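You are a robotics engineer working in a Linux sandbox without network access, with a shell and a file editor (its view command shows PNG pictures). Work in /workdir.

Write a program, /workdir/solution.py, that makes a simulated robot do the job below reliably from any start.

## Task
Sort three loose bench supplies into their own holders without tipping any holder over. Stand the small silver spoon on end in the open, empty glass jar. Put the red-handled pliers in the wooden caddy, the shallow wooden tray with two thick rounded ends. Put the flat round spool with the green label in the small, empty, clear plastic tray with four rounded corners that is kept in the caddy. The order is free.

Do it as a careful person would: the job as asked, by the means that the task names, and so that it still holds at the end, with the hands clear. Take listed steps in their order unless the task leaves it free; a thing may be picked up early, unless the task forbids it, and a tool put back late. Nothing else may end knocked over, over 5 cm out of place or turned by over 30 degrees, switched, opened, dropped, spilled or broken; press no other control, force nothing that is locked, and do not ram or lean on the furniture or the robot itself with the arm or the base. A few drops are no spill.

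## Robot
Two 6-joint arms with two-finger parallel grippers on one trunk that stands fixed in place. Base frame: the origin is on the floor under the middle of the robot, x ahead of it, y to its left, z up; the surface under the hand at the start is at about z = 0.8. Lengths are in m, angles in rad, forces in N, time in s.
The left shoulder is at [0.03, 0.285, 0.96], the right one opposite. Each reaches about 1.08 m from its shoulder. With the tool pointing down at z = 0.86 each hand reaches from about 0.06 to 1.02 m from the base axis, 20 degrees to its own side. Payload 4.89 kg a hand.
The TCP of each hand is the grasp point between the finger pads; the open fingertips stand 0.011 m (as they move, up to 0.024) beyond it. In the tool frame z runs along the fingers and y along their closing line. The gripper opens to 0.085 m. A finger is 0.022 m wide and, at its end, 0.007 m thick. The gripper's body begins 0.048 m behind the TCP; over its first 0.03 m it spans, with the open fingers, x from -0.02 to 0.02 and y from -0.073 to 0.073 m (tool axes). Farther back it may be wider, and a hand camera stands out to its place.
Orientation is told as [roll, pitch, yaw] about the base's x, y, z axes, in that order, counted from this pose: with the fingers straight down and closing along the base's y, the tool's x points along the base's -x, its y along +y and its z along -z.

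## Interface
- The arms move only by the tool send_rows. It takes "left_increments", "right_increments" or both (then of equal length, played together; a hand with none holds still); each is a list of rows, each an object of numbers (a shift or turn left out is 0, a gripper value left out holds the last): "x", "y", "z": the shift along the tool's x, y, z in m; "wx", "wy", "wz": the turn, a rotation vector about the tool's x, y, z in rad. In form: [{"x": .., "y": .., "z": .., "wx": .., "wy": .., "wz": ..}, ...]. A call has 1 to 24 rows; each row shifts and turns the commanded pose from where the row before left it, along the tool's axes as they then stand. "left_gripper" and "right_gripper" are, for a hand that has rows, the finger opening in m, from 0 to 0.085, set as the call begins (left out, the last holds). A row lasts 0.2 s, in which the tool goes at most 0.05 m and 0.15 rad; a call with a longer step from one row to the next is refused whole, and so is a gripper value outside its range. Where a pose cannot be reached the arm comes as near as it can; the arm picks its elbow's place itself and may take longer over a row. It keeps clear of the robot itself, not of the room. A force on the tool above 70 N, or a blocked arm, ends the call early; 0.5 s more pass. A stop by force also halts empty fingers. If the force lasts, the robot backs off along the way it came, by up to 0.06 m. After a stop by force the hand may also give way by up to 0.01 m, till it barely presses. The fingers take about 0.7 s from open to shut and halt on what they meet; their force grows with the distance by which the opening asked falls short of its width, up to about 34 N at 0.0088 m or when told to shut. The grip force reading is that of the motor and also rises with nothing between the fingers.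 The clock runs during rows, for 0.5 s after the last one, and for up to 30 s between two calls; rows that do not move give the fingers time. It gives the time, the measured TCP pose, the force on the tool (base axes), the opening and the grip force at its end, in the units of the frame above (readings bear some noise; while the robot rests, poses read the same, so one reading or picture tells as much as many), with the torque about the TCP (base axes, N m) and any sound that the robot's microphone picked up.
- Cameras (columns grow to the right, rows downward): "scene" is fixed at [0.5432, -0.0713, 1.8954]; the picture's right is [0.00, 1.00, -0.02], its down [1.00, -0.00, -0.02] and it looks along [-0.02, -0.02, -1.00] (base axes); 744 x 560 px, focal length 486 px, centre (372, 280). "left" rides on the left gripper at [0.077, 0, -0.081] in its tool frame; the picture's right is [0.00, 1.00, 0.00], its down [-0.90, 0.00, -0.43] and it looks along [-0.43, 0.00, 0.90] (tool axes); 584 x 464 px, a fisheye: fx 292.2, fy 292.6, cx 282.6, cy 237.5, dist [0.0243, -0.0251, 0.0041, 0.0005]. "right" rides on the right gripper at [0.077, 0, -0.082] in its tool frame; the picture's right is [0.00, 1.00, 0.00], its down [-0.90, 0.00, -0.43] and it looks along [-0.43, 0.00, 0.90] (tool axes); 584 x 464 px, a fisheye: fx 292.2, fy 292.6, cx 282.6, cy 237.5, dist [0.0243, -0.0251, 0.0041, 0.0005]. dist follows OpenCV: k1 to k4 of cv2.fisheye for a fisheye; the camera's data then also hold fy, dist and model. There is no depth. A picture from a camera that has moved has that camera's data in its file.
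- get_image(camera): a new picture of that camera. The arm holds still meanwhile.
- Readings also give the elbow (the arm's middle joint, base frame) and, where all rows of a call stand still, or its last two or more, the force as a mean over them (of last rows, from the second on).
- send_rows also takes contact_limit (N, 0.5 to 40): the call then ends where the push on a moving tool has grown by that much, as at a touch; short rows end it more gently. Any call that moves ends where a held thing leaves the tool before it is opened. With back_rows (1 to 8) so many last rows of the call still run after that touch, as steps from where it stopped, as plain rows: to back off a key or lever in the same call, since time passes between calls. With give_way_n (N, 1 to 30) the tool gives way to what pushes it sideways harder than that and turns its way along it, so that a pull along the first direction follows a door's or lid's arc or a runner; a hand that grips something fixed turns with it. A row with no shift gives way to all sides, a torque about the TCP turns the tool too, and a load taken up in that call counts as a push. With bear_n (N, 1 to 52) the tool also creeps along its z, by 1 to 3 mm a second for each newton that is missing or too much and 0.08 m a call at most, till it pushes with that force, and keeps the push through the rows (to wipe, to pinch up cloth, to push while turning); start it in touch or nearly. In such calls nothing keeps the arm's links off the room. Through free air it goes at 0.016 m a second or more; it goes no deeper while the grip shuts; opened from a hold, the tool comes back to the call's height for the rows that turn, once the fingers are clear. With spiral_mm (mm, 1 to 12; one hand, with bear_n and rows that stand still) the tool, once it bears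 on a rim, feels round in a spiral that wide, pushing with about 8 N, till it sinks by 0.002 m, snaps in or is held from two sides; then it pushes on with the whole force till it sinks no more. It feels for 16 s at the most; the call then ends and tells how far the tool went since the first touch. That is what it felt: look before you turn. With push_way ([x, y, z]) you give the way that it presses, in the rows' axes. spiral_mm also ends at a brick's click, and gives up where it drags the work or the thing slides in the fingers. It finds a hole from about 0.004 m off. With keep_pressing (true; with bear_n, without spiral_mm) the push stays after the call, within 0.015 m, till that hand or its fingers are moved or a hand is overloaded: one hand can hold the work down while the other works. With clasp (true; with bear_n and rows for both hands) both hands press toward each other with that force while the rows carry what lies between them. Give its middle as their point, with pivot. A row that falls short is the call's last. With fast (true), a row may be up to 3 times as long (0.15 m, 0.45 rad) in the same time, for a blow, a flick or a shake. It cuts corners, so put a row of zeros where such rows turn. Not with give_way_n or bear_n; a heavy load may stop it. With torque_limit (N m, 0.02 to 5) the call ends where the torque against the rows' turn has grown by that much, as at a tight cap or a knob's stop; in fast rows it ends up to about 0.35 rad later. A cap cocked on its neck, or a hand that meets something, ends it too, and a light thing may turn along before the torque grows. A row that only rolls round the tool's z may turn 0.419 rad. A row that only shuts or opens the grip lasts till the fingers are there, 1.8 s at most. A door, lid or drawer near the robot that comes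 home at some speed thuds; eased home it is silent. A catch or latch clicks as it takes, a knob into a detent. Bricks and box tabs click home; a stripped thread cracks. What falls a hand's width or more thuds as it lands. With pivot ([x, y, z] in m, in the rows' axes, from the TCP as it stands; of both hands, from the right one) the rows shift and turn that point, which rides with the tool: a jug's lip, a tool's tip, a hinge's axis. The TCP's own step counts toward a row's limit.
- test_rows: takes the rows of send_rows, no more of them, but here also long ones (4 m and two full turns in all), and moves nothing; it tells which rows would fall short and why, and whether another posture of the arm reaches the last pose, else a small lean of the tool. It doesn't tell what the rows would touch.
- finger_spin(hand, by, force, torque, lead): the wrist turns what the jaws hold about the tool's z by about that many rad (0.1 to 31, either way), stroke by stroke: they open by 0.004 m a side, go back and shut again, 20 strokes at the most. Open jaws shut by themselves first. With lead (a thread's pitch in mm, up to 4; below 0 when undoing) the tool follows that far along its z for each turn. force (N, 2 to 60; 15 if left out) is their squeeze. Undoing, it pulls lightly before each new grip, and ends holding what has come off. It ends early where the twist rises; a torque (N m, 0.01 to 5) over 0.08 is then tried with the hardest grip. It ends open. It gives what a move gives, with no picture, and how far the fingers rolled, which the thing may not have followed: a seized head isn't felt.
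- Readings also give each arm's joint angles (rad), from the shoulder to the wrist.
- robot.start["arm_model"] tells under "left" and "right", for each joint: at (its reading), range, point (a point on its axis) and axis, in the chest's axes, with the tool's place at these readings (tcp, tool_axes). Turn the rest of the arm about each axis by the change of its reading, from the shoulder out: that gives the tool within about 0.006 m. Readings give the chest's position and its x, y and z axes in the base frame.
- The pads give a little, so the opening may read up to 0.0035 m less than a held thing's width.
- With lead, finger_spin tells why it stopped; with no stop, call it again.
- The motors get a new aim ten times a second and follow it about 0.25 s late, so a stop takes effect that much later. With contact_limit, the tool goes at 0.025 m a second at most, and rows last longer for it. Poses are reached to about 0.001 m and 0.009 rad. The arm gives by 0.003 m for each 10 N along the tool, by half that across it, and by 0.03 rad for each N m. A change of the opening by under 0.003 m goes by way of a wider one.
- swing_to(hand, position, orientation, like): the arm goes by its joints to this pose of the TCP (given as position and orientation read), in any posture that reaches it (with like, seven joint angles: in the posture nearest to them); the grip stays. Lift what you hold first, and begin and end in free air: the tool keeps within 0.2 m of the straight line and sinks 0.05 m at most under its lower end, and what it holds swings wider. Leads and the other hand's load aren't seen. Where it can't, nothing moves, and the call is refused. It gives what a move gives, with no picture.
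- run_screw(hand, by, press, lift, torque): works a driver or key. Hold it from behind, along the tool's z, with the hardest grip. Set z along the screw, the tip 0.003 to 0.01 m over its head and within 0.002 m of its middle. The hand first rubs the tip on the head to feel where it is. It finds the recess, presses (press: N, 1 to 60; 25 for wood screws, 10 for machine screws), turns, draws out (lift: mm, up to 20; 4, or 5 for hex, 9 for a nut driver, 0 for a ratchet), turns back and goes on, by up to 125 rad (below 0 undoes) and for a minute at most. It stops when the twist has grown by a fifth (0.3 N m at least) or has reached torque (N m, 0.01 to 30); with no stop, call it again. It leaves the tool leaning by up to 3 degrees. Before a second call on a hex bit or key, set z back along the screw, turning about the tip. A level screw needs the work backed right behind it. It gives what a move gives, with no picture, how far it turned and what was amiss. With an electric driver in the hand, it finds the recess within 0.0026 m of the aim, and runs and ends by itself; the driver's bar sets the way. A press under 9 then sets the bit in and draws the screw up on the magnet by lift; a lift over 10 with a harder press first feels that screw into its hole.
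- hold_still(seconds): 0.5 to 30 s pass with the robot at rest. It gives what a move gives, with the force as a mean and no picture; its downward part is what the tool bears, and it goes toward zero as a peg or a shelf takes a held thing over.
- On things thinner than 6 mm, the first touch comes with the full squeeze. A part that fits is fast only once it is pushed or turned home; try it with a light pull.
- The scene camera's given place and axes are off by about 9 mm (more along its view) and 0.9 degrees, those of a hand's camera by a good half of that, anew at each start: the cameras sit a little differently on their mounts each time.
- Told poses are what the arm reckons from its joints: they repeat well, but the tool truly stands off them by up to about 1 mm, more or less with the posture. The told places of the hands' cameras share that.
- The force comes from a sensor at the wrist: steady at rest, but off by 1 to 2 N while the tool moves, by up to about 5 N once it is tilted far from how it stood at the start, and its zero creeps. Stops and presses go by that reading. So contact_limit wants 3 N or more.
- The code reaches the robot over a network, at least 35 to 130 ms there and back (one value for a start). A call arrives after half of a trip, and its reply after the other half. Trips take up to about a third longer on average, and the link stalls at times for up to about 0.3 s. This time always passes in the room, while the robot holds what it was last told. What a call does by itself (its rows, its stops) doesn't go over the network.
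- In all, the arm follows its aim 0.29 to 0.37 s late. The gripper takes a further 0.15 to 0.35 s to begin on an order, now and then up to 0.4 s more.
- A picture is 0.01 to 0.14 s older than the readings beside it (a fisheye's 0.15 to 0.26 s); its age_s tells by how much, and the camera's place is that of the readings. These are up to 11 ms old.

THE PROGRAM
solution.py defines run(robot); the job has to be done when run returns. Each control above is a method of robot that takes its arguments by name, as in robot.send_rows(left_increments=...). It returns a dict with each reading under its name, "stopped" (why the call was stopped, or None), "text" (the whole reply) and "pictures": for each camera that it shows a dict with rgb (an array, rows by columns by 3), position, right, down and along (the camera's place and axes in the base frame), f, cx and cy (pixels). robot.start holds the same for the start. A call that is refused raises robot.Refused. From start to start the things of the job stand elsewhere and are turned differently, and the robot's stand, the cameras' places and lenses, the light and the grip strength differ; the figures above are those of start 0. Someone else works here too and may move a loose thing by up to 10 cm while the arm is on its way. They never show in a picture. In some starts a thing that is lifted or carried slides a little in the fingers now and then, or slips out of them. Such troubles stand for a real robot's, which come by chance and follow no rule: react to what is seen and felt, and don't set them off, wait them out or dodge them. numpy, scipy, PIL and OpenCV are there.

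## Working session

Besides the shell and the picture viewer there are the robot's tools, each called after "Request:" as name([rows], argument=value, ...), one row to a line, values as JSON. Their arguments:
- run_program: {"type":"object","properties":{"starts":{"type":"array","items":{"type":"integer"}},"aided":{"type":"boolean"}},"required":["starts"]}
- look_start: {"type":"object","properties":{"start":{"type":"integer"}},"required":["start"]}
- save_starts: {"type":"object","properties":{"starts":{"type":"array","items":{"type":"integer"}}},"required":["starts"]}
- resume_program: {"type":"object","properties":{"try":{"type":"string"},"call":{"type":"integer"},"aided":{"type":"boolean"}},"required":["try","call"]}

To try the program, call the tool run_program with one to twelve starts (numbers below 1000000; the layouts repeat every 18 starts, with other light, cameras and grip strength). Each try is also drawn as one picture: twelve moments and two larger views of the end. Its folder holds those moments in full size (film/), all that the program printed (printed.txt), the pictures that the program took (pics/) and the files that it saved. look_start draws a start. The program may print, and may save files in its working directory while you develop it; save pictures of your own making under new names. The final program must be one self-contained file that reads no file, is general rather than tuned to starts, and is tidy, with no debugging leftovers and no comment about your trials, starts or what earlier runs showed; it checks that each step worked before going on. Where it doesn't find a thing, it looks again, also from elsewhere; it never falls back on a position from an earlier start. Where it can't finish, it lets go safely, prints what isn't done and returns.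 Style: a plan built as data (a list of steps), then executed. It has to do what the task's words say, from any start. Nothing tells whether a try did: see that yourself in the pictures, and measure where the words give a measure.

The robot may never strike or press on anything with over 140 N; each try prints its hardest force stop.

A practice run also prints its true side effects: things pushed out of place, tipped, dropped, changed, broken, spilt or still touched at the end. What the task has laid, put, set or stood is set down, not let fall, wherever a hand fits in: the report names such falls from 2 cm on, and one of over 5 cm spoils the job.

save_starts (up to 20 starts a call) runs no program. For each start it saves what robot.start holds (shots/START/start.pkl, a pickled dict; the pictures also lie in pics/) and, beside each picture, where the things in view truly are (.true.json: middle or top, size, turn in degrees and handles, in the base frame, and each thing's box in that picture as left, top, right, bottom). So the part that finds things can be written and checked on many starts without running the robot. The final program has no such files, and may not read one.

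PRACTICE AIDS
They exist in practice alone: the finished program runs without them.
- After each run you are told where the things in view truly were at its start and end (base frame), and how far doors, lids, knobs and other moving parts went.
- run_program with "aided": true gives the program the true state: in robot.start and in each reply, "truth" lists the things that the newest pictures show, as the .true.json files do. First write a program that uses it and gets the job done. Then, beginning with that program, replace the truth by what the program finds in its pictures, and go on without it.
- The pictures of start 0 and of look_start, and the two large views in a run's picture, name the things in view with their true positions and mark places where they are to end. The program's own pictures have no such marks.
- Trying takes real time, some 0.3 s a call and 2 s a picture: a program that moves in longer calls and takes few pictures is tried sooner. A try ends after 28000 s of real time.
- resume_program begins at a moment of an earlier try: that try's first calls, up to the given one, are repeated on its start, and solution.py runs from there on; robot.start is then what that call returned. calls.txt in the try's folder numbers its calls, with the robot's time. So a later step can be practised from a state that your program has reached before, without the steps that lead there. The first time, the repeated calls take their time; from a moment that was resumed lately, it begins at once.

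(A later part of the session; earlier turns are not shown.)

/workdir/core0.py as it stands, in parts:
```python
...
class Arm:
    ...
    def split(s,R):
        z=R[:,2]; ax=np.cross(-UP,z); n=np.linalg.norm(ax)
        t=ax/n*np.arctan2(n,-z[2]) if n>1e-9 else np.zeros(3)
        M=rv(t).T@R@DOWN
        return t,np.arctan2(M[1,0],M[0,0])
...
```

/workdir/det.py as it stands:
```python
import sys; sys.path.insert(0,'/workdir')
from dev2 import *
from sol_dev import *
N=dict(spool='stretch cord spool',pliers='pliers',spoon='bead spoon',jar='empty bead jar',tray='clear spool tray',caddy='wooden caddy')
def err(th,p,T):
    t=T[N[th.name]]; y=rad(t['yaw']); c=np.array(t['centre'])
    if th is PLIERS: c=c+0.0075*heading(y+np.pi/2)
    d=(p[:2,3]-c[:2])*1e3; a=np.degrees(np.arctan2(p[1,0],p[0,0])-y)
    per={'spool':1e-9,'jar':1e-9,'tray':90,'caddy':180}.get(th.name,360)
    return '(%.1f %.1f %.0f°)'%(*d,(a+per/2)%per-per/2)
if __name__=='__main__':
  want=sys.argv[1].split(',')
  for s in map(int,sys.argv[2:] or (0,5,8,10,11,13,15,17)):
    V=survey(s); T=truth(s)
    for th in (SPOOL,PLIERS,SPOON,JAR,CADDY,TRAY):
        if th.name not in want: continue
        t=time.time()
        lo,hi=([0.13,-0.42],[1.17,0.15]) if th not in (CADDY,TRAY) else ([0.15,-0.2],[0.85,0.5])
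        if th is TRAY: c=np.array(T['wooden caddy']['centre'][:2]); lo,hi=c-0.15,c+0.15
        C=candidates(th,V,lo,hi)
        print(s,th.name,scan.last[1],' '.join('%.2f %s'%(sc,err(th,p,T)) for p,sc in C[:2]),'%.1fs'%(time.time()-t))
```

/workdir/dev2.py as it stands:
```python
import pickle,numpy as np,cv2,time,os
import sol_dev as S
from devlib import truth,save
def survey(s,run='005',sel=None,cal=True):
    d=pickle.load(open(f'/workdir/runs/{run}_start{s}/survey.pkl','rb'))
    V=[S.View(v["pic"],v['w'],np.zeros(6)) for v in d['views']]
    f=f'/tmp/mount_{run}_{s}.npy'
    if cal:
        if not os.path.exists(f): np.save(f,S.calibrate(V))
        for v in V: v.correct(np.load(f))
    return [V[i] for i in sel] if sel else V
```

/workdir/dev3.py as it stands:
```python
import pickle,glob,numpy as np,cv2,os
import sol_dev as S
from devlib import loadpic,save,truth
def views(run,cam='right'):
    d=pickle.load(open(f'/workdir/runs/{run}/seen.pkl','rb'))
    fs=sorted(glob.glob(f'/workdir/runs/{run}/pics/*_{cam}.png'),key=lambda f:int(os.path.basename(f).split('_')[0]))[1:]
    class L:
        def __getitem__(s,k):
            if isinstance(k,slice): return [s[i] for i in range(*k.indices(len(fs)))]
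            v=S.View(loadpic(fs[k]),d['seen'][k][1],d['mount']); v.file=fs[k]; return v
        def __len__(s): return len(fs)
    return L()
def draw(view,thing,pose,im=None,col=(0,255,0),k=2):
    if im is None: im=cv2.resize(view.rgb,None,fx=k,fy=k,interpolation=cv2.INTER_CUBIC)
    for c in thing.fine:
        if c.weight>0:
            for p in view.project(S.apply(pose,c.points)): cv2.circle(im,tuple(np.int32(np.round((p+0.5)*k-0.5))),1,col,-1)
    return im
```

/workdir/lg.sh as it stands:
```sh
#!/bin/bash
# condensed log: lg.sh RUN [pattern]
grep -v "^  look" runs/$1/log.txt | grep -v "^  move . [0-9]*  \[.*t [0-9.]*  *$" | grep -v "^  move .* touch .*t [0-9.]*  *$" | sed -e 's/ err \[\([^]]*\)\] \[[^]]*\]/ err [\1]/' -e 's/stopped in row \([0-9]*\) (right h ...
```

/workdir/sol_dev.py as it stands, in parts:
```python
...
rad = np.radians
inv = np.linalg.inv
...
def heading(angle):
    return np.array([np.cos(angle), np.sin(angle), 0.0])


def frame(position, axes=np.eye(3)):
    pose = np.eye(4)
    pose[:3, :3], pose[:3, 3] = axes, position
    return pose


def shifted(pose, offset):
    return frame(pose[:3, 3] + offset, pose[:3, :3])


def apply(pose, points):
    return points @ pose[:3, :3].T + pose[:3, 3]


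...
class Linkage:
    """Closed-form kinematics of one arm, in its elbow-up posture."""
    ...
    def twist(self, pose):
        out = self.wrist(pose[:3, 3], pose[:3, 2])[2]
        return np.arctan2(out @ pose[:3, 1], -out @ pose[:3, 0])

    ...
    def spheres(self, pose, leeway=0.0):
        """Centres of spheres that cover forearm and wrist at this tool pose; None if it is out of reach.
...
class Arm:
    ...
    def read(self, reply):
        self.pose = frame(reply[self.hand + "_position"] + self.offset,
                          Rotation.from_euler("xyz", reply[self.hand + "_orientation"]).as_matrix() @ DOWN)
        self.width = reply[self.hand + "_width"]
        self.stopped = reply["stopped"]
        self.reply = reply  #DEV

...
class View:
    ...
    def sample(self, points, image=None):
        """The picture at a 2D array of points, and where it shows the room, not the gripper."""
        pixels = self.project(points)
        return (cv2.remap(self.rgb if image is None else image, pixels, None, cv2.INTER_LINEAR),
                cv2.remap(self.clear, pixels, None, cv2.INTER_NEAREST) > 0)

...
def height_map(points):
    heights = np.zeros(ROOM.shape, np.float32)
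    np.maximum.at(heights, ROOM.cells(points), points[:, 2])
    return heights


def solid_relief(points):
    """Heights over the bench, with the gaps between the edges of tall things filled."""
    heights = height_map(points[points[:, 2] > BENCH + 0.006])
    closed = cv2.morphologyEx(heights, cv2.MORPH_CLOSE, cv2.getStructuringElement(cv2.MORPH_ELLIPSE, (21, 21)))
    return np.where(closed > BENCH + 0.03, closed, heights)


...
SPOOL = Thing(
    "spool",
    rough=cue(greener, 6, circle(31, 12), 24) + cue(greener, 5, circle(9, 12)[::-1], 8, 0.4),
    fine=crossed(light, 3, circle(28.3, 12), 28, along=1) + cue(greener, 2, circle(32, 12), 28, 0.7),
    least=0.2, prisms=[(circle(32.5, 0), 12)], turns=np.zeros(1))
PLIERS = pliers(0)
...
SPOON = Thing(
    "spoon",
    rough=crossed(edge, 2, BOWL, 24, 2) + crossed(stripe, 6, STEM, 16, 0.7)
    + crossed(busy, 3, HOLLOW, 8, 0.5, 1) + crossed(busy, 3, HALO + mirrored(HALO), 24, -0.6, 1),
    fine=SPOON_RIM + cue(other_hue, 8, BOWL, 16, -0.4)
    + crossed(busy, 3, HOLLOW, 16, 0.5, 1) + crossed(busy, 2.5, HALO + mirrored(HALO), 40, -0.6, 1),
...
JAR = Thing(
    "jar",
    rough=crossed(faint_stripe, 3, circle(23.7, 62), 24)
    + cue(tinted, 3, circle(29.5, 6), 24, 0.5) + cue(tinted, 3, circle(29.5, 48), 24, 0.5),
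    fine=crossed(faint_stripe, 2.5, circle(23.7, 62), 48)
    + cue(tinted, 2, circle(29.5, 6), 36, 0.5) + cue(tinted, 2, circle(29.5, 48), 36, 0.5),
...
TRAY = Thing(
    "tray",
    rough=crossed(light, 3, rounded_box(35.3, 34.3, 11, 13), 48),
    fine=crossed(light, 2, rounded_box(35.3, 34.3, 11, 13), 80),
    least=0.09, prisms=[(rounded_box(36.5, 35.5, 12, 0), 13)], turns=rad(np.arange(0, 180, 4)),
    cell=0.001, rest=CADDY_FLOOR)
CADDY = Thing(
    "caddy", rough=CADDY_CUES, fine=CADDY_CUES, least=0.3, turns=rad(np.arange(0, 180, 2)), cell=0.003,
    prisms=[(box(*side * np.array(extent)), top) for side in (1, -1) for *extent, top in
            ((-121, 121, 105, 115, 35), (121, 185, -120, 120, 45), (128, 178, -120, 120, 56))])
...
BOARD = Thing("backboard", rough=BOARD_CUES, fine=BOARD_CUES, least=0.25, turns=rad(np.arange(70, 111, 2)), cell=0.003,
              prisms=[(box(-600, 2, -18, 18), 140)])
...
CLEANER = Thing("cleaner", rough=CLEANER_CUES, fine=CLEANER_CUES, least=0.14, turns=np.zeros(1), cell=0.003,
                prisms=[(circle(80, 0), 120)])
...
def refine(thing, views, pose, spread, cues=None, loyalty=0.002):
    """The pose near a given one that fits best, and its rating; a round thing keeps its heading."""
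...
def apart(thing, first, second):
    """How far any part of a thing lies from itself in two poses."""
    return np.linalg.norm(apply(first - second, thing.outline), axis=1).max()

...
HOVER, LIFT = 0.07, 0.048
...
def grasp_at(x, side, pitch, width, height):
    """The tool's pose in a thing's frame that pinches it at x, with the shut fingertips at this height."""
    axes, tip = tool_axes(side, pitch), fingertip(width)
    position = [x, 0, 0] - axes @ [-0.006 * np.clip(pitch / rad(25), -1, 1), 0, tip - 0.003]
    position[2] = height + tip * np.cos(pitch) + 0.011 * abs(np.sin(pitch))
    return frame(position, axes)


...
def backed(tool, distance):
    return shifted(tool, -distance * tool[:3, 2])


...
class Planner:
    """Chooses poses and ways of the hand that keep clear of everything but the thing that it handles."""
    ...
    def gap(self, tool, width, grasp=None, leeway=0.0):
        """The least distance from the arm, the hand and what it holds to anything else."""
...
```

```bash
cd /workdir && cat stats_grasp.py | head -40; grep -A12 "== fetch .\{2\}spoon" runs/011_start29/log.txt | grep "look"; cat > /tmp/m.py <<'EOF'
import sys; sys.path.insert(0,'/workdir')
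from dev3 import *
from sol_dev import *
run=sys.argv[1]; ks=list(map(int,sys.argv[2:]))
V=views(run)
d=pickle.load(open(f'/workdir/runs/{run}/map.pkl','rb'))
T={t.name:t for t in (BOARD,CLEANER,CADDY,SPOOL,PLIERS,SPOON,JAR,TRAY)}
P={T[n]:p for n,p in d['poses'].items()}
bodies=[apply(p,t.body) for t,p in P.items()]
h=np.maximum(solid_relief(d['points']),height_map(np.vstack(bodies)))
f=height_map(d['points'])
im=cv2.applyColorMap(np.uint8(np.clip((h-0.8)/0.14,0,1)*255),cv2.COLORMAP_JET); im[h==0]=(255,255,255); im[(h==0)&(f>0)]=(190,190,190)
im=cv2.resize(im[100:500,130:400],None,fx=2.3,fy=2.3,interpolation=cv2.INTER_NEAREST)
ims=[cv2.resize(V[k].rgb[...,::-1],None,fx=im.shape[0]/2/464,fy=im.shape[0]/2/464) for k in ks]
cols=[np.vstack(ims[i:i+2]) for i in range(0,len(ims),2)]
H=min([im.shape[0]]+[c.shape[0] for c in cols])
cv2.imwrite('/tmp/a.png',np.hstack([im[:H]]+[c[:H] for c in cols]))
EOF
```

```text
# how often can a thing that has been moved at random not be grasped?
import sys; sys.path.insert(0,'/workdir')
from dev2 import *
from sol_dev import *
import sol_dev
from det import N
sol_dev.dbg=lambda *a:None
def tposes(s):
    T=truth(s); P={}
    for th in (SPOOL,PLIERS,SPOON,JAR,CADDY,TRAY):
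        t=T[N[th.name]]; y=rad(t['yaw']); c=np.array(t['centre'])
        if th is PLIERS: c=c+0.0075*heading(y+np.pi/2)
        c[2]=th.rest; P[th]=frame(c,turn(UP*y))
    c=P[CADDY][:3,3]; P[BOARD]=frame(c+[-0.143,-0.365,0],turn(UP*np.pi/2)); P[CLEANER]=frame(c+[0.155,-0.476,0])
    return P
def world(s):
    P=tposes(s); pts=np.load(f'/tmp/pts{s}.npy')
    for th in (SPOOL,PLIERS,SPOON,JAR):
        b=apply(P[th],th.body[::7]); pts=pts[(cKDTree(b[:,:2]).query(pts[:,:2])[0]>0.012)|(pts[:,2]>b[:,2].max()+0.015)]
    loc=apply(inv(P[CADDY]),pts); pts=pts[(abs(loc[:,:2])>[0.195,0.127]).any(1)|((abs(loc[:,:2])<CADDY_INSIDE-0.012).all(1)&(pts[:,2]>0.813))]
    return P,pts,Linkage(pickle.load(open(f'shots/{s}/start.pkl','rb')),'right')
if __name__=='__main__':
  rng=np.random.default_rng(1); ims=[]; bad=[]
  for s in map(int,sys.argv[1:]):
    P,R,L=world(s)
    H=np.maximum(solid_relief(R),height_map(np.vstack([apply(p,th.body) for th,p in P.items()])))
    im=cv2.applyColorMap(np.uint8(np.clip((H-0.79)/0.17*255,0,255)),cv2.COLORMAP_TURBO)[:,:,::-1].copy()
    for th in (SPOOL,PLIERS,SPOON):
        pl=Planner(L,R,P,th); n=f=0
        while n<30:
            p=shifted(P[th],rng.uniform(0.04,0.1)*heading(rng.uniform(0,7)))@frame(0,turn(UP*rng.uniform(-.5,.5)))
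            if pl.space.floor_clearance(apply(p,th.body[::3])).min()<0.003: continue
            n+=1
            if not any(pl.approach_cost(p@g.pose,g.opening)<BLOCKED for g in GRASPS[th]):
                f+=1; im[ROOM.cells(apply(p,th.outline))]=255; bad.append((s,th.name,p))
        print(s,th.name,f,'/',n,end='; ')
        if th is not SPOON: del P[th]
    print(); ims.append(im[60:620,130:430])
  while len(ims)%4: ims.append(0*ims[0])
  pickle.dump(bad,open('/tmp/bad.pkl','wb'))
  look 37
  look 38
  look 39
  look 40
  look 41
  look 42
```

```bash
cd /workdir && python3 /tmp/m.py 011_start29 37 38 39 40
```

```text
(no output)
```

View /tmp/a.png

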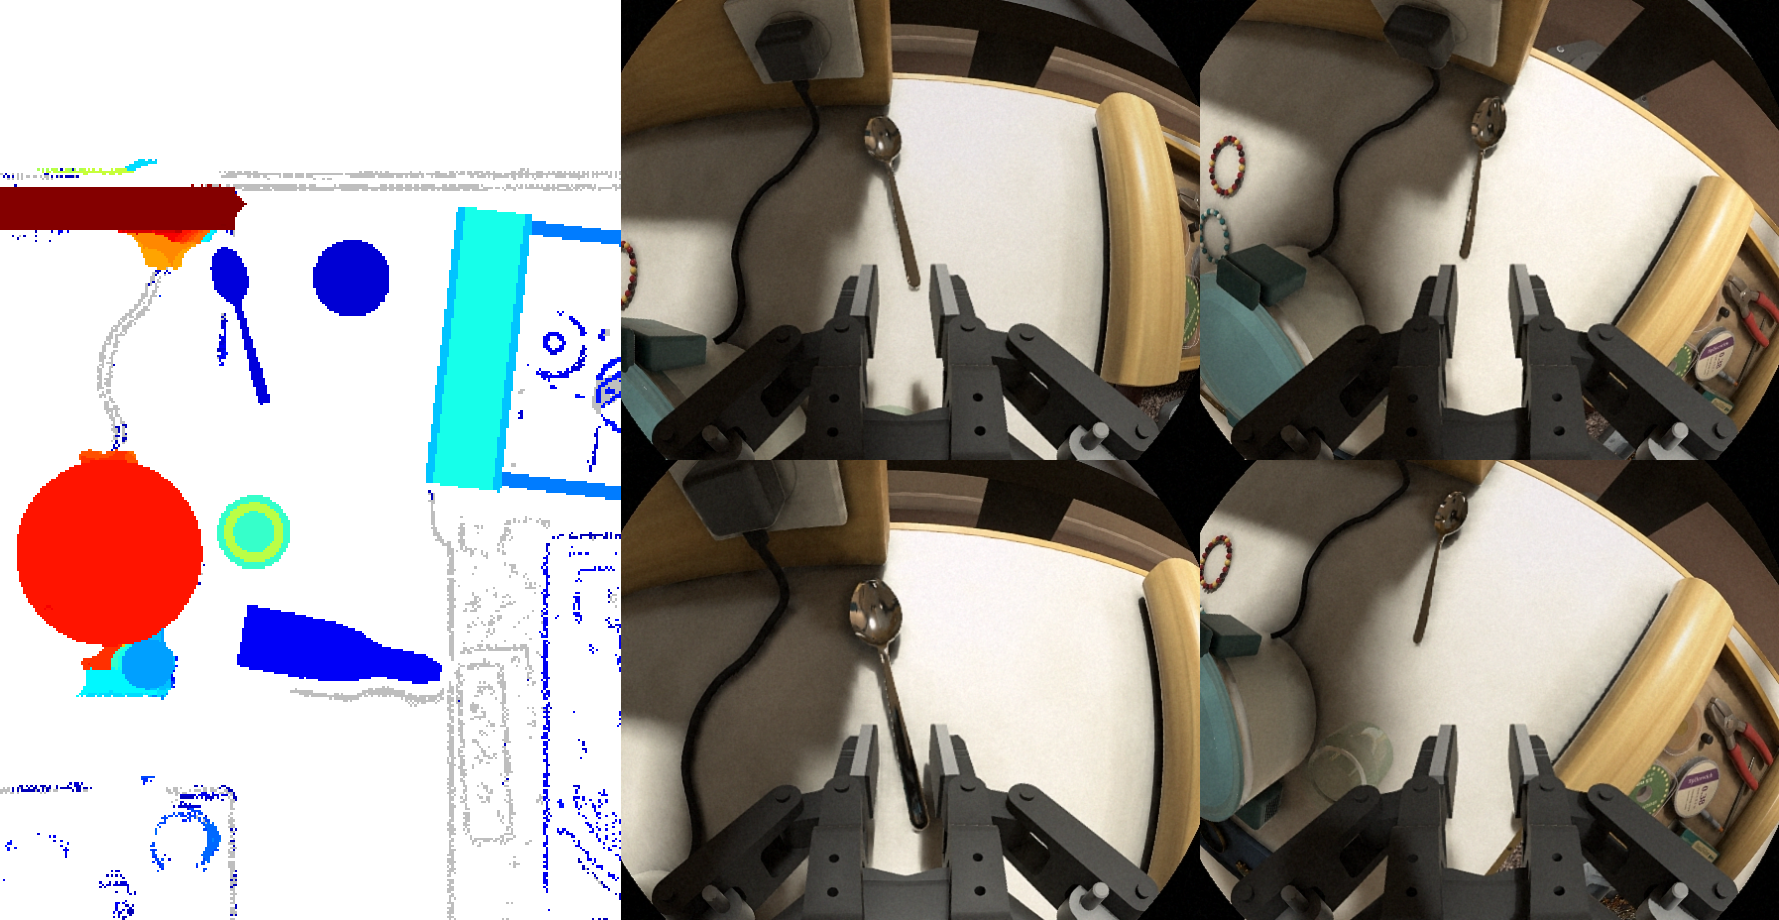

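```bash
cd /workdir && cat > /tmp/w.py <<'EOF'
import sys; sys.path.insert(0,'/workdir')
from dev3 import *
from sol_dev import *
import sol_dev
sol_dev.dbg=lambda *a:None
TH={t.name:t for t in (BOARD,CLEANER,CADDY,SPOOL,PLIERS,SPOON,JAR,TRAY)}
def runworld(run,s):
    d=pickle.load(open(f'/workdir/runs/{run}/map.pkl','rb'))
    P={TH[n]:p for n,p in d['poses'].items()}
    return P,d['points'],Linkage(pickle.load(open(f'/workdir/shots/{s%18}/start.pkl','rb')),'right')
EOF
cat > /tmp/t.py <<'EOF'
from w import *
P,R,L=runworld('011_start29',29); del P[SPOOL],P[PLIERS]
print(L.twist_limit, pickle.load(open('/workdir/shots/11/start.pkl','rb'))['arm_model']['right']['range'])
loc=apply(inv(P[SPOON]),R); near=(abs(loc[:,0])<0.07)&(abs(loc[:,1])<0.04)
print(np.round(loc[near][::6]*1e3).tolist())
for name,RR in (('as is',R),('clean',R[~near])):
    pl=Planner(L,RR,P,SPOON); print(name)
    for side in (0,180):
      for x in (-0.019,-0.031,-0.008,0.008):
        print(side,x,[ (None if L.spheres(t) is None else round(min(pl.gap(t,0.024),pl.gap(backed(t,HOVER),0.024),pl.gap(backed(t,0.025),0.024))*1e3)) for pitch in range(-30,41,7) for t in [P[SPOON]@grasp_at(x,rad(side),rad(pitch),0.006,0)]], round(L.twist(t),2))
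EOF
cd /tmp && python3 t.py
```

```text
2.9443300000000003 [[-2.96706, 2.96706], [-1.65806, 1.95477], [0.0, 0.0], [0.03491, 2.86234], [-1.15192, 4.76475], [-2.96706, 2.96706], [-3.05433, 3.05433]]
[[68.0, 39.0, 100.0], [7.0, 16.0, 12.0], [68.0, 38.0, 100.0], [9.0, 13.0, 8.0], [-3.0, 21.0, 16.0], [67.0, 37.0, 100.0], [-5.0, 20.0, 12.0], [15.0, 13.0, 8.0], [6.0, 17.0, 12.0], [-6.0, 20.0, 16.0], [-13.0, 23.0, 12.0], [15.0, 15.0, 4.0], [-0.0, 21.0, 8.0], [-9.0, 23.0, 12.0], [-16.0, 25.0, 16.0], [-24.0, 27.0, 16.0], [4.0, 16.0, 8.0], [-7.0, 23.0, 12.0], [-16.0, 24.0, 16.0], [-23.0, 29.0, 16.0]]
as isTraceback (most recent call last):
  File "/tmp/t.py", line 10, in <module>
    print(side,x,[ (None if L.spheres(t) is None else round(min(pl.gap(t,0.024),pl.gap(backed(t,HOVER),0.024),pl.gap(backed(t,0.025),0.024))*1e3)) for pitch in range(-30,41,7) for t in [P[SPOON]@grasp_at(x,rad(side),rad(pitch),0.006,0)]], round(L.twist(t),2))
                                                                                                                                                                                                                                                             ^
NameError: name 't' is not defined
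```

```bash
cd /tmp && sed -i 's/, round(L.twist(t),2))/, round(L.twist(P[SPOON]@grasp_at(x,rad(side),0,0.006,0)),2))/' t.py && python3 t.py | tail -19
```

```text
[[68.0, 39.0, 100.0], [7.0, 16.0, 12.0], [68.0, 38.0, 100.0], [9.0, 13.0, 8.0], [-3.0, 21.0, 16.0], [67.0, 37.0, 100.0], [-5.0, 20.0, 12.0], [15.0, 13.0, 8.0], [6.0, 17.0, 12.0], [-6.0, 20.0, 16.0], [-13.0, 23.0, 12.0], [15.0, 15.0, 4.0], [-0.0, 21.0, 8.0], [-9.0, 23.0, 12.0], [-16.0, 25.0, 16.0], [-24.0, 27.0, 16.0], [4.0, 16.0, 8.0], [-7.0, 23.0, 12.0], [-16.0, 24.0, 16.0], [-23.0, 29.0, 16.0]]
as is
0 -0.019 [-27, -8, 0, 0, 0, 0, 0, 0, 0, 0, -2] -0.13
0 -0.031 [-17, 0, 0, 0, 0, 0, 0, 0, 0, 0, -2] -0.13
0 -0.008 [-36, -17, 0, 0, 0, 0, 0, 0, 0, 0, -2] -0.14
0 0.008 [-1000, -32, -12, 0, 0, 0, 0, 0, 0, 0, -2] -0.14
180 -0.019 [None, None, None, None, None, None, None, None, None, None, None] 3.01
180 -0.031 [None, None, None, None, None, None, None, None, None, None, None] 3.01
180 -0.008 [None, None, None, None, None, None, None, None, None, None, None] 3.0
180 0.008 [None, None, None, None, None, None, None, None, None, None, None] 3.0
clean
0 -0.019 [-27, -8, 0, 0, 0, 4, 18, 24, 18, 9, -2] -0.13
0 -0.031 [-17, 0, 0, 0, 4, 16, 29, 24, 18, 9, -2] -0.13
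0 -0.008 [-36, -17, 0, 0, 0, 0, 10, 22, 18, 9, -2] -0.14
0 0.008 [-1000, -32, -12, 0, 0, 0, 0, 6, 18, 9, -2] -0.14
180 -0.019 [None, None, None, None, None, None, None, None, None, None, None] 3.01
180 -0.031 [None, None, None, None, None, None, None, None, None, None, None] 3.01
180 -0.008 [None, None, None, None, None, None, None, None, None, None, None] 3.0
180 0.008 [None, None, None, None, None, None, None, None, None, None, None] 3.0
```

```bash
cd /workdir && cat > /tmp/t.py <<'EOF'
import glob,re
for f in sorted(glob.glob('/workdir/runs/0*/log.txt')):
    if f.split('/')[-2][:3] not in ('007','008','009','011'): continue
    L=open(f).read().split('\n'); 
    idx=[i for i,l in enumerate(L) if l.startswith(' grasp spoon')]+[len(L)]
    for a,b in zip(idx,idx[1:]):
        seg=L[a:b]; g=[i for i,l in enumerate(seg) if l.startswith('  grip 0 ->')]
        if not g: continue
        n=re.findall(r'-?\d+\.?\d*',seg[0]); w=re.findall(r'-?\d+\.?\d*',seg[g[0]])
        tr=[re.findall(r'-?\d+\.?\d*',l) for l in seg[g[0]:] if 'TRUE spoon' in l][:2]
        bo=[l for l in seg if l.startswith(' bottom')]
        ev=[l[3:40] for l in seg if l.startswith('!!')][:1]
        print(f.split('/')[-2],'x',n[1],'z',n[3],'pitch',n[5],'skew',n[6],seg[0].split()[-1],'| w',w[1],'F',w[2],'Fz',w[5],'| tilt',[t[4] for t in tr],'tool',tr and tr[0][-3:],re.sub(' +',' ',bo[-1][7:]) if bo else '',ev)
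EOF
python3 /tmp/t.py
```

```text
007_start18 x -30.3 z 25.8 pitch -5. skew 180. False | w 0.008 F 41.6 Fz 0.4 | tilt ['0', '0'] tool ['-30.', '0.', '16.']  0.17 [0.8 1.8 0. ] [0. 0. 1.7] []
007_start18 x -35.2 z 27.2 pitch -26. skew -0. True | w 0.008 F 41.5 Fz 4.5 | tilt ['0', '0'] tool ['23.', '-0.', '33.']  0.45 [-0.1 -0. 0. ] [0. 0. 0.] []
007_start28 x -35.2 z 27.2 pitch -26. skew -0. True | w 0.0081 F 29.7 Fz 0.1 | tilt ['0', '0'] tool ['23.', '-1.', '34.']  0.39 [-3. 1.6 0. ] [0. 0. 0.8] []
008_start19 x -37.9 z 26.9 pitch -33. skew -6. True | w 0.0084 F 40.9 Fz 0.2 | tilt ['1', '18'] tool ['22.', '-2.', '38.']  0.45 [-0.4 -0. 0. ] [ 0. 0. -0.7] ['the spoon slipped out of the fingers']
008_start19 x -35.2 z 27.2 pitch -26. skew -6. True | w 0.0029 F 35.3 Fz 10.1 | tilt ['113', '98'] tool ['24.', '-2.', '38.']  0.39 [ 0.6 -1.3 0. ] [0. 0. 0.8] ['the spoon slipped out of the fingers']
008_start19 x -7.7 z 25.3 pitch 2. skew -0. False | w 0.0073 F 39.4 Fz 2.6 | tilt ['13', '13'] tool ['8.', '1.', '17.']  0.51 [-0.2 -0.1 0. ] [ 0. 0. -0.3] []
008_start19 x -35.2 z 27.2 pitch -26. skew -0. True | w 0.0079 F 40.9 Fz 0.9 | tilt ['13', '13'] tool ['22.', '1.', '33.']  0.5 [0.2 2. 0. ] [ 0. 0. -3.1] ['the pliers is not to be seen']
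008_start20 x 10.4 z 27. pitch 16. skew -0. False | w 0.0064 F 32.0 Fz 0.1 | tilt ['3', '3'] tool ['-4.', '-0.', '23.']  0.48 [ 1.3 -1.2 0. ] [ 0. 0. -0.1] []
008_start20 x -35.2 z 27.2 pitch -26. skew -0. True | w 0.008 F 33.1 Fz 0.6 | tilt ['0', '13'] tool ['23.', '-1.', '35.']  0.56 [ 0.6 -0.1 0. ] [0. 0. 0.2] ['the spoon slipped out of the fingers']
008_start20 x -26.8 z 27.1 pitch -19. skew -0. True | w 0.0076 F 32.8 Fz 0.6 | tilt ['13', '13'] tool ['19.', '-0.', '29.']  0.5 [-0.7 -0.1 0. ] [ 0. 0. -0.1] []
008_start21 x -33.8 z 27.1 pitch -19. skew -0. True | w 0.0084 F 34.5 Fz 0.9 | tilt ['0', '29'] tool ['28.', '-0.', '31.']  0.45 [-7.7 -0.9 0. ] [ 0. 0. -1.2] ['the hand cannot get at the pliers']
008_start22 x -35.2 z 27.2 pitch -26. skew -6. True | w 0.0081 F 42.6 Fz -0.6 | tilt ['2', '2'] tool ['23.', '-1.', '34.']  0.4 [-0.7 -1.1 0. ] [0. 0. 0.8] ['the hand cannot get at the spool']
008_start23 x 13.7 z 27.1 pitch 30. skew -6. False | w 0.0061 F 31.0 Fz -0.3 | tilt ['10', '10'] tool ['-1.', '0.', '24.']  0.43 [-0.6 -0.6 0. ] [ 0. 0. -0.3] []
008_start23 x -35.2 z 27.2 pitch -26. skew -0. True | w 0.008 F 32.6 Fz 0.5 | tilt ['3', '3'] tool ['24.', '-0.', '34.']  0.52 [0.4 0.5 0. ] [ 0. 0. -0.8] []
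008_start24 x -30.7 z 25.3 pitch 2. skew -0. False | w 0.0084 F 33.6 Fz 4.1 | tilt ['3', '3'] tool ['32.', '-0.', '17.']  0.48 [ 1. -1.8 0. ] [ 0. 0. -1.8] []
008_start24 x -28.2 z 27.2 pitch -26. skew -0. True | w 0.0077 F 34.1 Fz 2.1 | tilt ['5', '5'] tool ['17.', '0.', '31.']  0.55 [ 0.3 -0.7 0. ] [0. 0. 1.] ['the pliers is not to be seen']
009_start19 x -30.9 z 26.9 pitch -33. skew -6. True | w 0.0077 F 40.7 Fz 6.0 | tilt ['3', '3'] tool ['16.', '-1.', '33.']  0.45 [ 0.3 -1.3 0. ] [0. 0. 1.1] []
009_start20 x 10.4 z 27. pitch 16. skew -0. False | w 0.0064 F 31.8 Fz 0.2 | tilt ['1', '5'] tool ['-3.', '0.', '22.']  0.46 [ 0.3 -1.3 0. ] [0. 0. 0.2] ['the spoon slipped out of the fingers']
009_start20 x 10.4 z 27. pitch 16. skew -0. False | w 0.0064 F 31.4 Fz 0.6 | tilt ['5', '3'] tool ['-5.', '0.', '22.']  0.48 [-2.8 -0.8 0. ] [0. 0. 0.2] []
009_start20 x -21.8 z 27.1 pitch -19. skew -0. True | w 0.0076 F 32.9 Fz 0.3 | tilt ['0', '28'] tool ['15.', '1.', '26.']  0.4 [0.3 0.4 0. ] [0. 0. 0.2] []
009_start21 x -20.7 z 26.7 pitch -12. skew -0. True | w 0.0076 F 34.7 Fz 2.4 | tilt ['1', '1'] tool ['20.', '-0.', '24.']  0.64 [-0.8 0.5 0. ] [0. 0. 0.] []
009_start22 x -28.2 z 27.2 pitch -26. skew -0. True | w 0.0075 F 43.0 Fz -0.7 | tilt ['0', '0'] tool ['17.', '-0.', '30.']  0.48 [-0.6 0.1 0. ] [ 0. 0. -0.2] []
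009_start24 x -7.7 z 25.3 pitch 2. skew -0. False | w 0.0073 F 33.5 Fz 1.4 | tilt ['0', '0'] tool ['9.', '0.', '18.']  0.53 [-0.1 0.3 0. ] [ 0. 0. -0.] []
009_start24 x -21.8 z 27.1 pitch -19. skew -0. True | w 0.0077 F 34.0 Fz 2.3 | tilt ['1', '5'] tool ['15.', '1.', '26.']  0.56 [ 0.1 -0.9 0. ] [0. 0. 1.] ['the spoon slipped out of the fingers']
009_start24 x -21.8 z 27.1 pitch -19. skew -0. True | w 0.0073 F 33.8 Fz 2.1 | tilt ['4', '4'] tool ['15.', '0.', '26.']  0.57 [-0.2 0.7 0. ] [ 0. 0. -1.] []
009_start28 x -21.8 z 27.1 pitch -19. skew -0. True | w 0.0075 F 30.0 Fz 7.3 | tilt ['1', '1'] tool ['14.', '-1.', '26.']  0.46 [-0.3 -0.4 0. ] [0. 0. 0.4] []
011_start25 x -21.8 z 27.1 pitch -19. skew -0. True | w 0.0077 F 31.8 Fz -0.1 | tilt ['0', '29'] tool ['15.', '0.', '26.']  0.59 [ 0.2 -0.4 0. ] [0. 0. 0.7] []
011_start26 x -7.7 z 25.3 pitch 2. skew -0. False | w 0.007 F 42.4 Fz 0.1 | tilt ['6', '6'] tool ['10.', '1.', '17.']  0.44 [0.5 1.7 0. ] [0. 0. 0.6] []
011_start26 x -21.8 z 27.1 pitch -19. skew -0. True | w 0.007 F 42.6 Fz 2.0 | tilt ['5', '5'] tool ['14.', '1.', '25.']  0.58 [-0.3 -0.7 0. ] [0. 0. 0.9] []
011_start27 x -7.7 z 25.3 pitch 2. skew -0. False | w 0.0072 F 38.8 Fz 1.5 | tilt ['0', '0'] tool ['7.', '0.', '18.']  0.48 [-0.6 -0.1 0. ] [ 0. 0. -0.1] []
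011_start27 x -21.8 z 27.1 pitch -19. skew -0. True | w 0.0076 F 38.6 Fz 1.0 | tilt ['1', '1'] tool ['15.', '-2.', '26.']  0.54 [-0.4 -0. 0. ] [ 0. 0. -0.2] []
011_start29 x -40.3 z 32.2 pitch -40. skew -12. True | w 0.0 F 25.7 Fz 3.8 | tilt ['13'] tool ['21.', '-3.', '145.']  0.45 [-1. -0.1 0. ] [ 0. 0. -0.2] ['the fingers did not shut well on the ']
011_start30 x -20.7 z 26.7 pitch -12. skew 6. True | w 0.0076 F 26.8 Fz 1.9 | tilt ['14', '14'] tool ['17.', '1.', '24.']  0.5 [-0.4 -0. 0. ] [0. 0. 0.2] []
011_start31 x -21.8 z 27.1 pitch -19. skew -0. True | w 0.0073 F 36.3 Fz 1.4 | tilt ['1', '1'] tool ['15.', '-0.', '26.']  0.42 [-0.9 0.4 0. ] [ 0. 0. -0.4] []
011_start32 x -20.7 z 26.7 pitch -12. skew 12. False | w 0.0029 F 19.7 Fz 0.9 | tilt ['18'] tool ['12.', '-0.', '142.']  0.54 [0.3 0.1 0. ] [ 0. 0. -0.7] ['the fingers did not shut well on the ']
011_start32 x 8.3 z 25.3 pitch 2. skew -0. False | w 0.0061 F 22.8 Fz 4.3 | tilt ['14', '0'] tool ['-8.', '-2.', '18.']  0.5 [-0.8 -0.5 0. ] [0. 0. 2.2] ['the spoon slipped out of the fingers']
011_start32 x -7.7 z 25.3 pitch 2. skew -0. False | w 0.0067 F 24.3 Fz 4.4 | tilt ['1', '1'] tool ['7.', '-1.', '17.']  0.5 [-2.1 1. 0. ] [0. 0. 1.2] []
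011_start32 x -21.8 z 27.1 pitch -19. skew -0. True | w 0.0075 F 24.8 Fz 0.1 | tilt ['0', '0'] tool ['15.', '1.', '26.']  0.53 [ 0. -1.2 0. ] [0. 0. 1.] []
011_start33 x 11.5 z 27.2 pitch 23. skew -0. False | w 0.0065 F 25.8 Fz 0.0 | tilt ['2', '2'] tool ['-1.', '-1.', '22.']  0.52 [-0.5 -0.4 0. ] [ 0. 0. -0.6] []
011_start33 x -21.8 z 27.1 pitch -19. skew -0. True | w 0.0072 F 26.6 Fz 0.7 | tilt ['5', '5'] tool ['15.', '-1.', '26.']  0.59 [ 0.1 -0.3 0. ] [0. 0. 0.] []
011_start34 x -25.7 z 26.7 pitch -12. skew -12. True | w 0.0075 F 26.0 Fz 1.4 | tilt ['22', '22'] tool ['23.', '-0.', '24.']  0.39 [ 2.7 -3.7 0. ] [0. 0. 0.4] ['the jar is not under the hand']
011_start34 x -21.8 z 27.1 pitch -19. skew -0. True | w 0.0075 F 25.8 Fz 1.0 | tilt ['12', '12'] tool ['16.', '-0.', '26.']  0.46 [-0.4 -0.7 0. ] [ 0. 0. -1.2] []
011_start35 x -6.7 z 26.3 pitch 9. skew 6. False | w 0.0071 F 35.0 Fz 1.6 | tilt ['12', '12'] tool ['8.', '1.', '18.']  0.42 [-1.8 -3.5 0. ] [0. 0. 3.6] []
011_start35 x -21.8 z 27.1 pitch -19. skew -0. True | w 0.0076 F 35.4 Fz 3.8 | tilt ['13', '13'] tool ['15.', '2.', '26.']  0.51 [ 0.3 -0.6 0. ] [0. 0. 1.3] []
```

```bash
cd /workdir && cat > /tmp/t.py <<'EOF'
from w import *
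import re
ims=[]
for run in sorted(glob.glob('/workdir/runs/009_*')+glob.glob('/workdir/runs/011_*')):
    run=run.split('/')[-1]; V=views(run); L=open(f'/workdir/runs/{run}/log.txt').read().split('\n'); k=None; jar=None; n=0
    for l in L:
        if l.startswith('  look'): k=int(l.split()[1])
        if l.startswith(' find jar'): jar=frame(np.array(list(map(float,re.findall(r'-?\d+\.?\d*',l.split("'")[1])[:3])))/1e3)
        if l.startswith(' under jar') or l.startswith(' jar again'):
            n+=1
            if n>2 and run.endswith('34') and n<9: continue
            v=V[k]; pts=np.vstack([c.points for c in JAR.fine]); share=v.sample(apply(jar,pts)[None])[1].mean()
            p,r=refine(JAR,[v],jar,[0.003,0.003,0,0,0,0])
            wrong=[refine(JAR,[v],shifted(jar,0.03*heading(a)),[0.003,0.003,0,0,0,0])[1] for a in (0,1.5,3,4.5)]
            print(run,k,l[:10],'share %.2f rating %.2f off %.1f'%(share,r,apart(JAR,p,jar)*1e3),np.round(wrong,2))
            if r<0.2: ims.append(draw(v,JAR,jar,k=1))
while len(ims)%3: ims.append(0*ims[0])
cv2.imwrite('/tmp/a.png',np.vstack([np.hstack(ims[i:i+3]) for i in range(0,len(ims),3)])[...,::-1])
EOF
cd /tmp; python3 t.py
```

```text
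009_start19 45  under jar share 0.97 rating 0.36 off 0.7 [0.13 0.04 0.14 0.06]
009_start19 46  jar again share 1.00 rating 0.44 off 1.2 [0.21 0.1  0.17 0.1 ]
009_start20 73  under jar share 0.85 rating 0.37 off 0.9 [0.08 0.05 0.12 0.02]
009_start20 74  jar again share 1.00 rating 0.18 off 4.9 [0.14 0.14 0.09 0.05]
009_start21 65  under jar share 0.62 rating 0.40 off 2.3 [0.03 0.11 0.09 0.05]
009_start21 66  jar again share 1.00 rating 0.18 off 2.0 [0.1  0.13 0.1  0.07]
009_start22 45  under jar share 0.93 rating 0.41 off 2.1 [0.04 0.09 0.11 0.07]
009_start22 46  jar again share 1.00 rating 0.24 off 1.9 [0.05 0.12 0.11 0.06]
009_start24 51  under jar share 0.80 rating 0.42 off 1.8 [0.05 0.1  0.11 0.08]
009_start24 52  jar again share 1.00 rating 0.21 off 4.3 [0.11 0.12 0.07 0.13]
009_start28 41  under jar share 0.83 rating 0.45 off 0.9 [0.11 0.05 0.04 0.06]
009_start28 42  jar again share 1.00 rating 0.21 off 2.7 [0.09 0.05 0.14 0.14]
011_start25 53  under jar share 0.81 rating 0.39 off 1.7 [0.03 0.09 0.09 0.17]
011_start25 54  jar again share 1.00 rating 0.34 off 1.6 [0.04 0.06 0.13 0.09]
011_start26 47  under jar share 0.82 rating 0.34 off 1.5 [0.11 0.05 0.12 0.09]
011_start26 48  jar again share 1.00 rating 0.20 off 7.6 [0.11 0.06 0.12 0.17]
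011_start27 47  under jar share 0.58 rating 0.41 off 1.7 [0.13 0.08 0.08 0.14]
011_start27 48  jar again share 1.00 rating 0.30 off 1.2 [0.11 0.09 0.15 0.13]
011_start30 52  under jar share 0.67 rating 0.42 off 0.7 [0.06 0.06 0.12 0.07]
011_start30 53  under jar share 0.79 rating 0.44 off 0.7 [0.08 0.08 0.1  0.05]
011_start30 54  jar again share 1.00 rating 0.14 off 4.4 [0.09 0.13 0.06 0.13]
011_start31 46  under jar share 0.85 rating 0.40 off 1.5 [0.12 0.06 0.2  0.07]
011_start31 47  jar again share 1.00 rating 0.19 off 3.8 [0.12 0.1  0.14 0.12]
011_start32 57  under jar share 0.80 rating 0.31 off 2.5 [0.1  0.1  0.18 0.08]
011_start32 58  jar again share 1.00 rating 0.23 off 4.8 [0.11 0.11 0.1  0.15]
011_start33 47  under jar share 0.82 rating 0.33 off 0.8 [0.13 0.08 0.05 0.06]
011_start33 48  jar again share 1.00 rating 0.23 off 6.6 [0.1  0.1  0.07 0.05]
011_start34 42  under jar share 0.57 rating 0.32 off 1.3 [0.03 0.02 0.14 0.02]
011_start34 46  under jar share 0.55 rating 0.34 off 2.6 [ 0.02 -0.    0.14  0.01]
011_start34 84  under jar share 0.83 rating 0.36 off 1.4 [0.09 0.03 0.12 0.  ]
011_start34 85  jar again share 1.00 rating 0.17 off 5.6 [0.09 0.06 0.07 0.08]
011_start35 51  under jar share 0.82 rating 0.38 off 2.0 [0.1  0.07 0.08 0.06]
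011_start35 52  jar again share 1.00 rating 0.19 off 5.9 [0.12 0.12 0.11 0.09]
```

View /tmp/a.png

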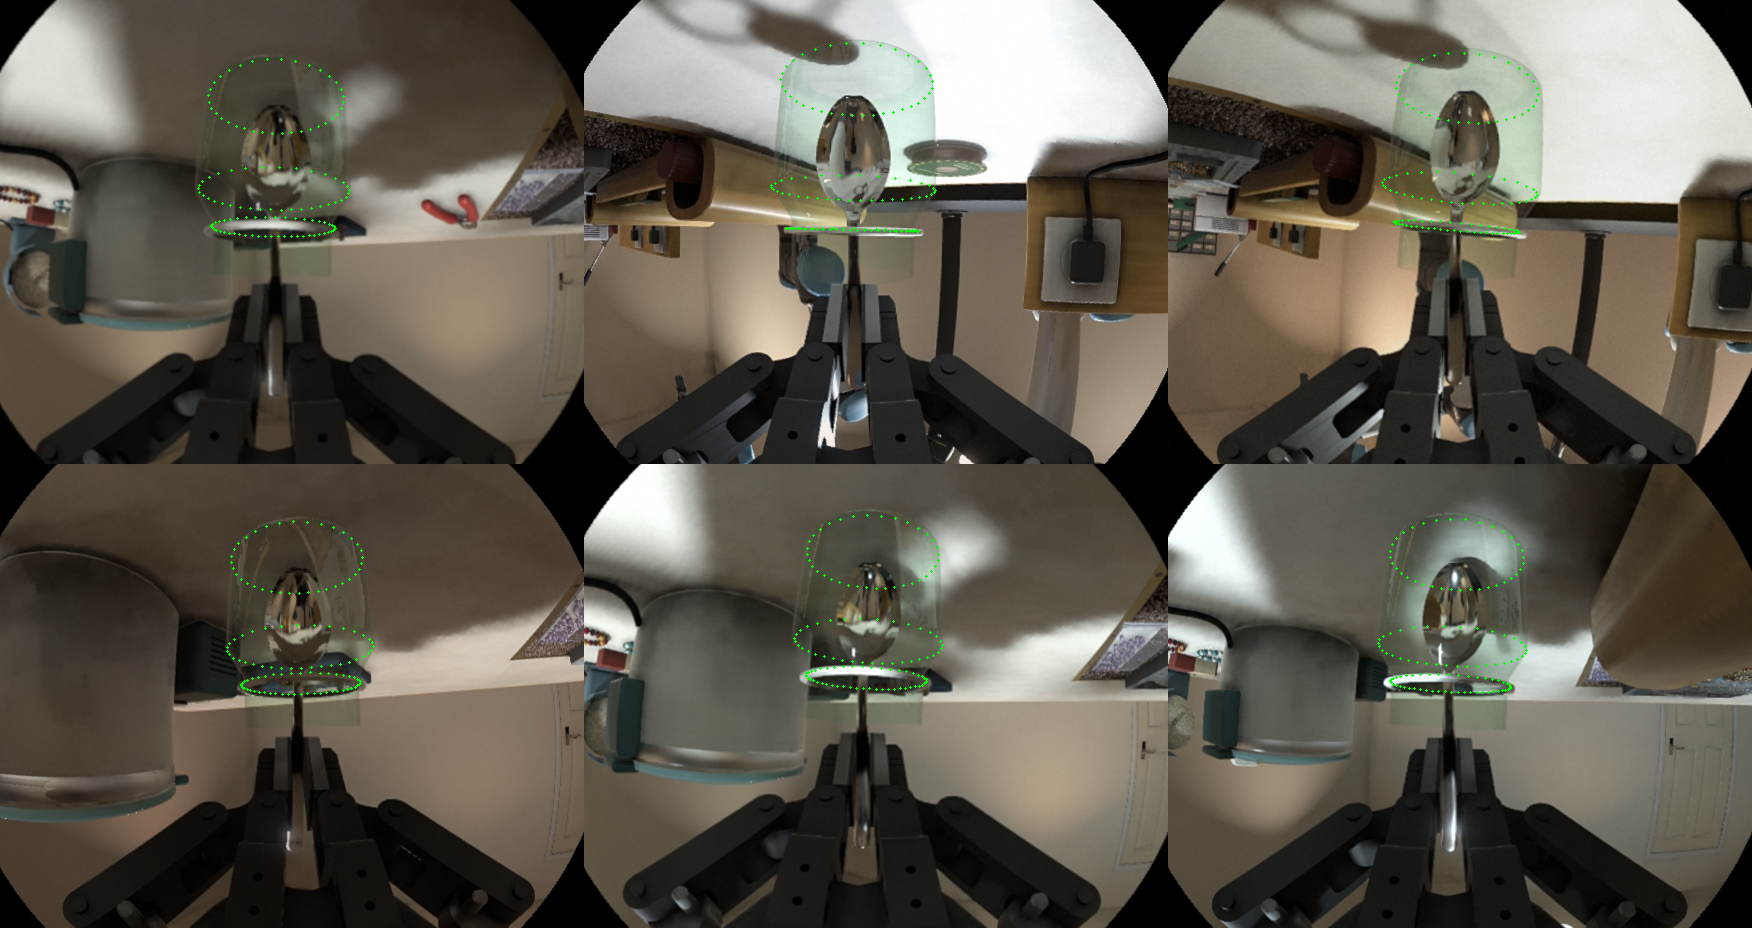

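```bash
cd /workdir && cat > /tmp/margins.sh <<'EOF'
cd /workdir; F=$(for r in "$@"; do ls runs/${r}_*/log.txt; done)
s(){ sort -n | awk '{a[NR]=$1} END {printf "n=%d min %s %s %s med %s max %s\n", NR,a[1],a[2],a[3],a[int((NR+1)/2)],a[NR]}'; }
for h in tray caddy jar; do echo -n "under $h: "; grep -h "^ under $h" $F | awk '{print $3}' | s; done
for t in backboard cleaner caddy spool pliers spoon jar tray; do for n in 16 4 2 1; do v=$(grep -h "^ find $t $n " $F | sed 's/.* [0-9]* \[(\([0-9.-]*\),.*/\1/'); [ -n "$v" ] && { echo -n "find $t $n: "; echo "$v" | s; }; done; done
for t in spool pliers spoon; do echo -n "bottom $t: "; grep -h "^ bottom\|^ grasp $t\|^ grasp [sp]" $F | awk -v t=$t '/^ grasp/{c=$2} /^ bottom/{if(c==t)print $2}' | s; done
echo -n "check pliers: "; grep -h "^ rating.*\[" $F | awk '{print $2}' | s
echo -n "check spoon: "; grep -h "^ rating.*jar" $F | awk '{print $2}' | s
echo -n "check jar: "; grep -h "^ rating.*jar" $F | awk '{print $4}' | s
echo -n "seated: "; grep -h "^ seated" $F | awk '{print $2}' | s
EOF
bash /tmp/margins.sh 009 011; for s in 25 30; do echo "## $s"; ./lg.sh 011_start$s | grep -B7 -A3 "^!!" | cut -c1-130; done
```

```text
under tray: n=25 min 0.22 0.24 0.25 med 0.3 max 0.37
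under caddy: n=16 min 0.23 0.23 0.24 med 0.27 max 0.37
under jar: n=24 min 0.0 0.0 0.0 med 0.36 max 0.43
find backboard 16: n=16 min 0.31 0.32 0.33 med 0.37 max 0.47
find cleaner 16: n=16 min 0.21 0.22 0.22 med 0.23 max 0.26
find caddy 16: n=16 min 0.38 0.39 0.4 med 0.43 max 0.47
find caddy 4: n=16 min 0.49 0.49 0.49 med 0.5 max 0.52
find spool 16: n=16 min 0.25 0.33 0.35 med 0.4 max 0.53
find spool 2: n=4 min 0.52 0.64 0.65 med 0.64 max 0.67
find spool 1: n=23 min 0.65 0.67 0.68 med 0.72 max 0.75
find pliers 16: n=16 min 0.42 0.42 0.44 med 0.47 max 0.5
find pliers 2: n=10 min 0.25 0.44 0.5 med 0.51 max 0.54
find pliers 1: n=26 min 0.5 0.5 0.51 med 0.55 max 0.64
find spoon 16: n=16 min 0.39 0.39 0.4 med 0.42 max 0.48
find spoon 2: n=5 min 0.43 0.49 0.5 med 0.5 max 0.54
find spoon 1: n=29 min 0.4 0.43 0.45 med 0.54 max 0.65
find jar 16: n=16 min 0.23 0.24 0.28 med 0.37 max 0.47
find jar 2: n=8 min 0.24 0.24 0.26 med 0.28 max 0.38
find jar 1: n=23 min 0.36 0.39 0.39 med 0.44 max 0.54
find tray 4: n=16 min 0.2 0.25 0.27 med 0.28 max 0.35
find tray 1: n=21 min 0.42 0.42 0.48 med 0.57 max 0.69
bottom spool: n=23 min 0.02 0.05 0.05 med 0.64 max 0.72
bottom pliers: n=26 min 0.08 0.4 0.45 med 0.5 max 0.56
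bottom spoon: n=28 min 0.39 0.42 0.42 med 0.5 max 0.59
check pliers: n=31 min 0.48 0.48 0.49 med 0.5 max 0.53
check spoon: n=29 min 0.27 0.27 0.27 med 0.31 max 0.36
check jar: n=29 min 0.35 0.36 0.38 med 0.42 max 0.48
seated: n=30 min 0.61 0.61 0.63 med 0.68 max 0.74
## 25
 held spool 0.66 0.66 change [0.9 0.1 -1.1] [0.1 -0.7 -0.]
== carry ['spool', 'tray']
 place 1.7 [571.6 37.2 860.] [0 0 -146.]
 TRUE spool (0.527, -0.003, 0.894) 173.0 3 (0.887, 0.902) in tool [7 -1 5.]
 held spool 0.21 0.61 change [-4.7 -0.6 9.6] [-0.2 -4.8 0.]
 find tray 1 [(0.42, '[573.4 38.5 805.] [0 0 83.8]')] [0.42, 0.38, 0.26, 0.17, 0.02] moved 2.6
== seat_spool ['spool', 'tray']
!! the spool cannot be put in as it is held
== fetch ['spool', 'tray']
 aside [728.3 -185 800.] [0 0 112.9]
 TRUE spool (0.729, -0.185, 0.85) 71.0 3 (0.842, 0.857) in tool [7 0 3.]
--
 find pliers 1 [(0.57, '[961.3 -162 800.] [0 0 139.2]')] [0.57, 0.53, 0.22, 0.21, 0.21] moved 2.1
 bottom 0.51 [-0.8 0 0.] [0 0 0.8]
 grip 0 -> 0.0496 31.6 F [1.0, -1.1, 1.3] t 253.3 
 rise 0.0003
 taken [0 0.2 -0.] [0 0 1.1]
 move r 5 [0.9457 -0.1485 0.8691] err [0.1 -0.6 -0.6] w 0.0 F [0.4, -1.6, 1.2] t 257.0 LEFT row 5
 grip 0.02 -> 0.0201 0.1 F [0.2, -1.5, 1.7] t 258.6 
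!! the pliers slipped out of the fingers
== fetch ['pliers', 'caddy']
 TRUE pliers (0.96, -0.151, 0.808) 139.0 1 (0.798, 0.817) in tool [-3 -2 163.]
 propped []
## 30
 find pliers 1 [(0.6, '[834.6 -34.2 800.] [0 0 -177.1]')] [0.6, 0.56, 0.31, 0.23, 0.22] moved 1.8
 bottom 0.55 [0.5 -0.1 0.] [0 0 -0.3]
 grip 0 -> 0.05 26.8 F [-1.3, 0.5, -0.1] t 195.5 
 rise -0.0001
 taken [0 -0.2 0.] [0 0 -0.3]
 move r 5 [0.8319 -0.0344 0.8687] err [-0.1 0 -0.9] w 0.0 F [0.1, -0.4, -0.2] t 199.7 LEFT row 5
 grip 0.02 -> 0.02 0.1 F [-0.2, -0.1, 0.1] t 201.0 
!! the pliers slipped out of the fingers
== fetch ['pliers', 'caddy']
 TRUE pliers (0.833, -0.032, 0.808) -175.0 1 (0.798, 0.817) in tool [12 3 155.]
 propped []
--
 bottom 0.55 [-1.2 -0.4 0.] [0 0 -0.4]
 grip 0 -> 0.0545 26.7 F [-0.4, 0.1, 0.3] t 230.7 
 rise 0.0002
 TRUE pliers (0.832, -0.032, 0.808) -176.0 1 (0.798, 0.817) in tool [22 7 13.]
 taken [0 -0.2 0.] [0 0 -0.7]
 move r 4 [0.8546 -0.0378 0.8698] err [-0.1 -0.2 0.3] w 0.0 F [-0.3, 0.1, -0.5] t 234.4 LEFT row 4
 grip 0.02 -> 0.02 0.1 F [0.2, -0.2, -0.3] t 235.9 
!! the pliers slipped out of the fingers
== fetch ['pliers', 'caddy']
 TRUE pliers (0.837, -0.032, 0.808) -174.0 1 (0.798, 0.817) in tool [5 5 156.]
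 propped []
```

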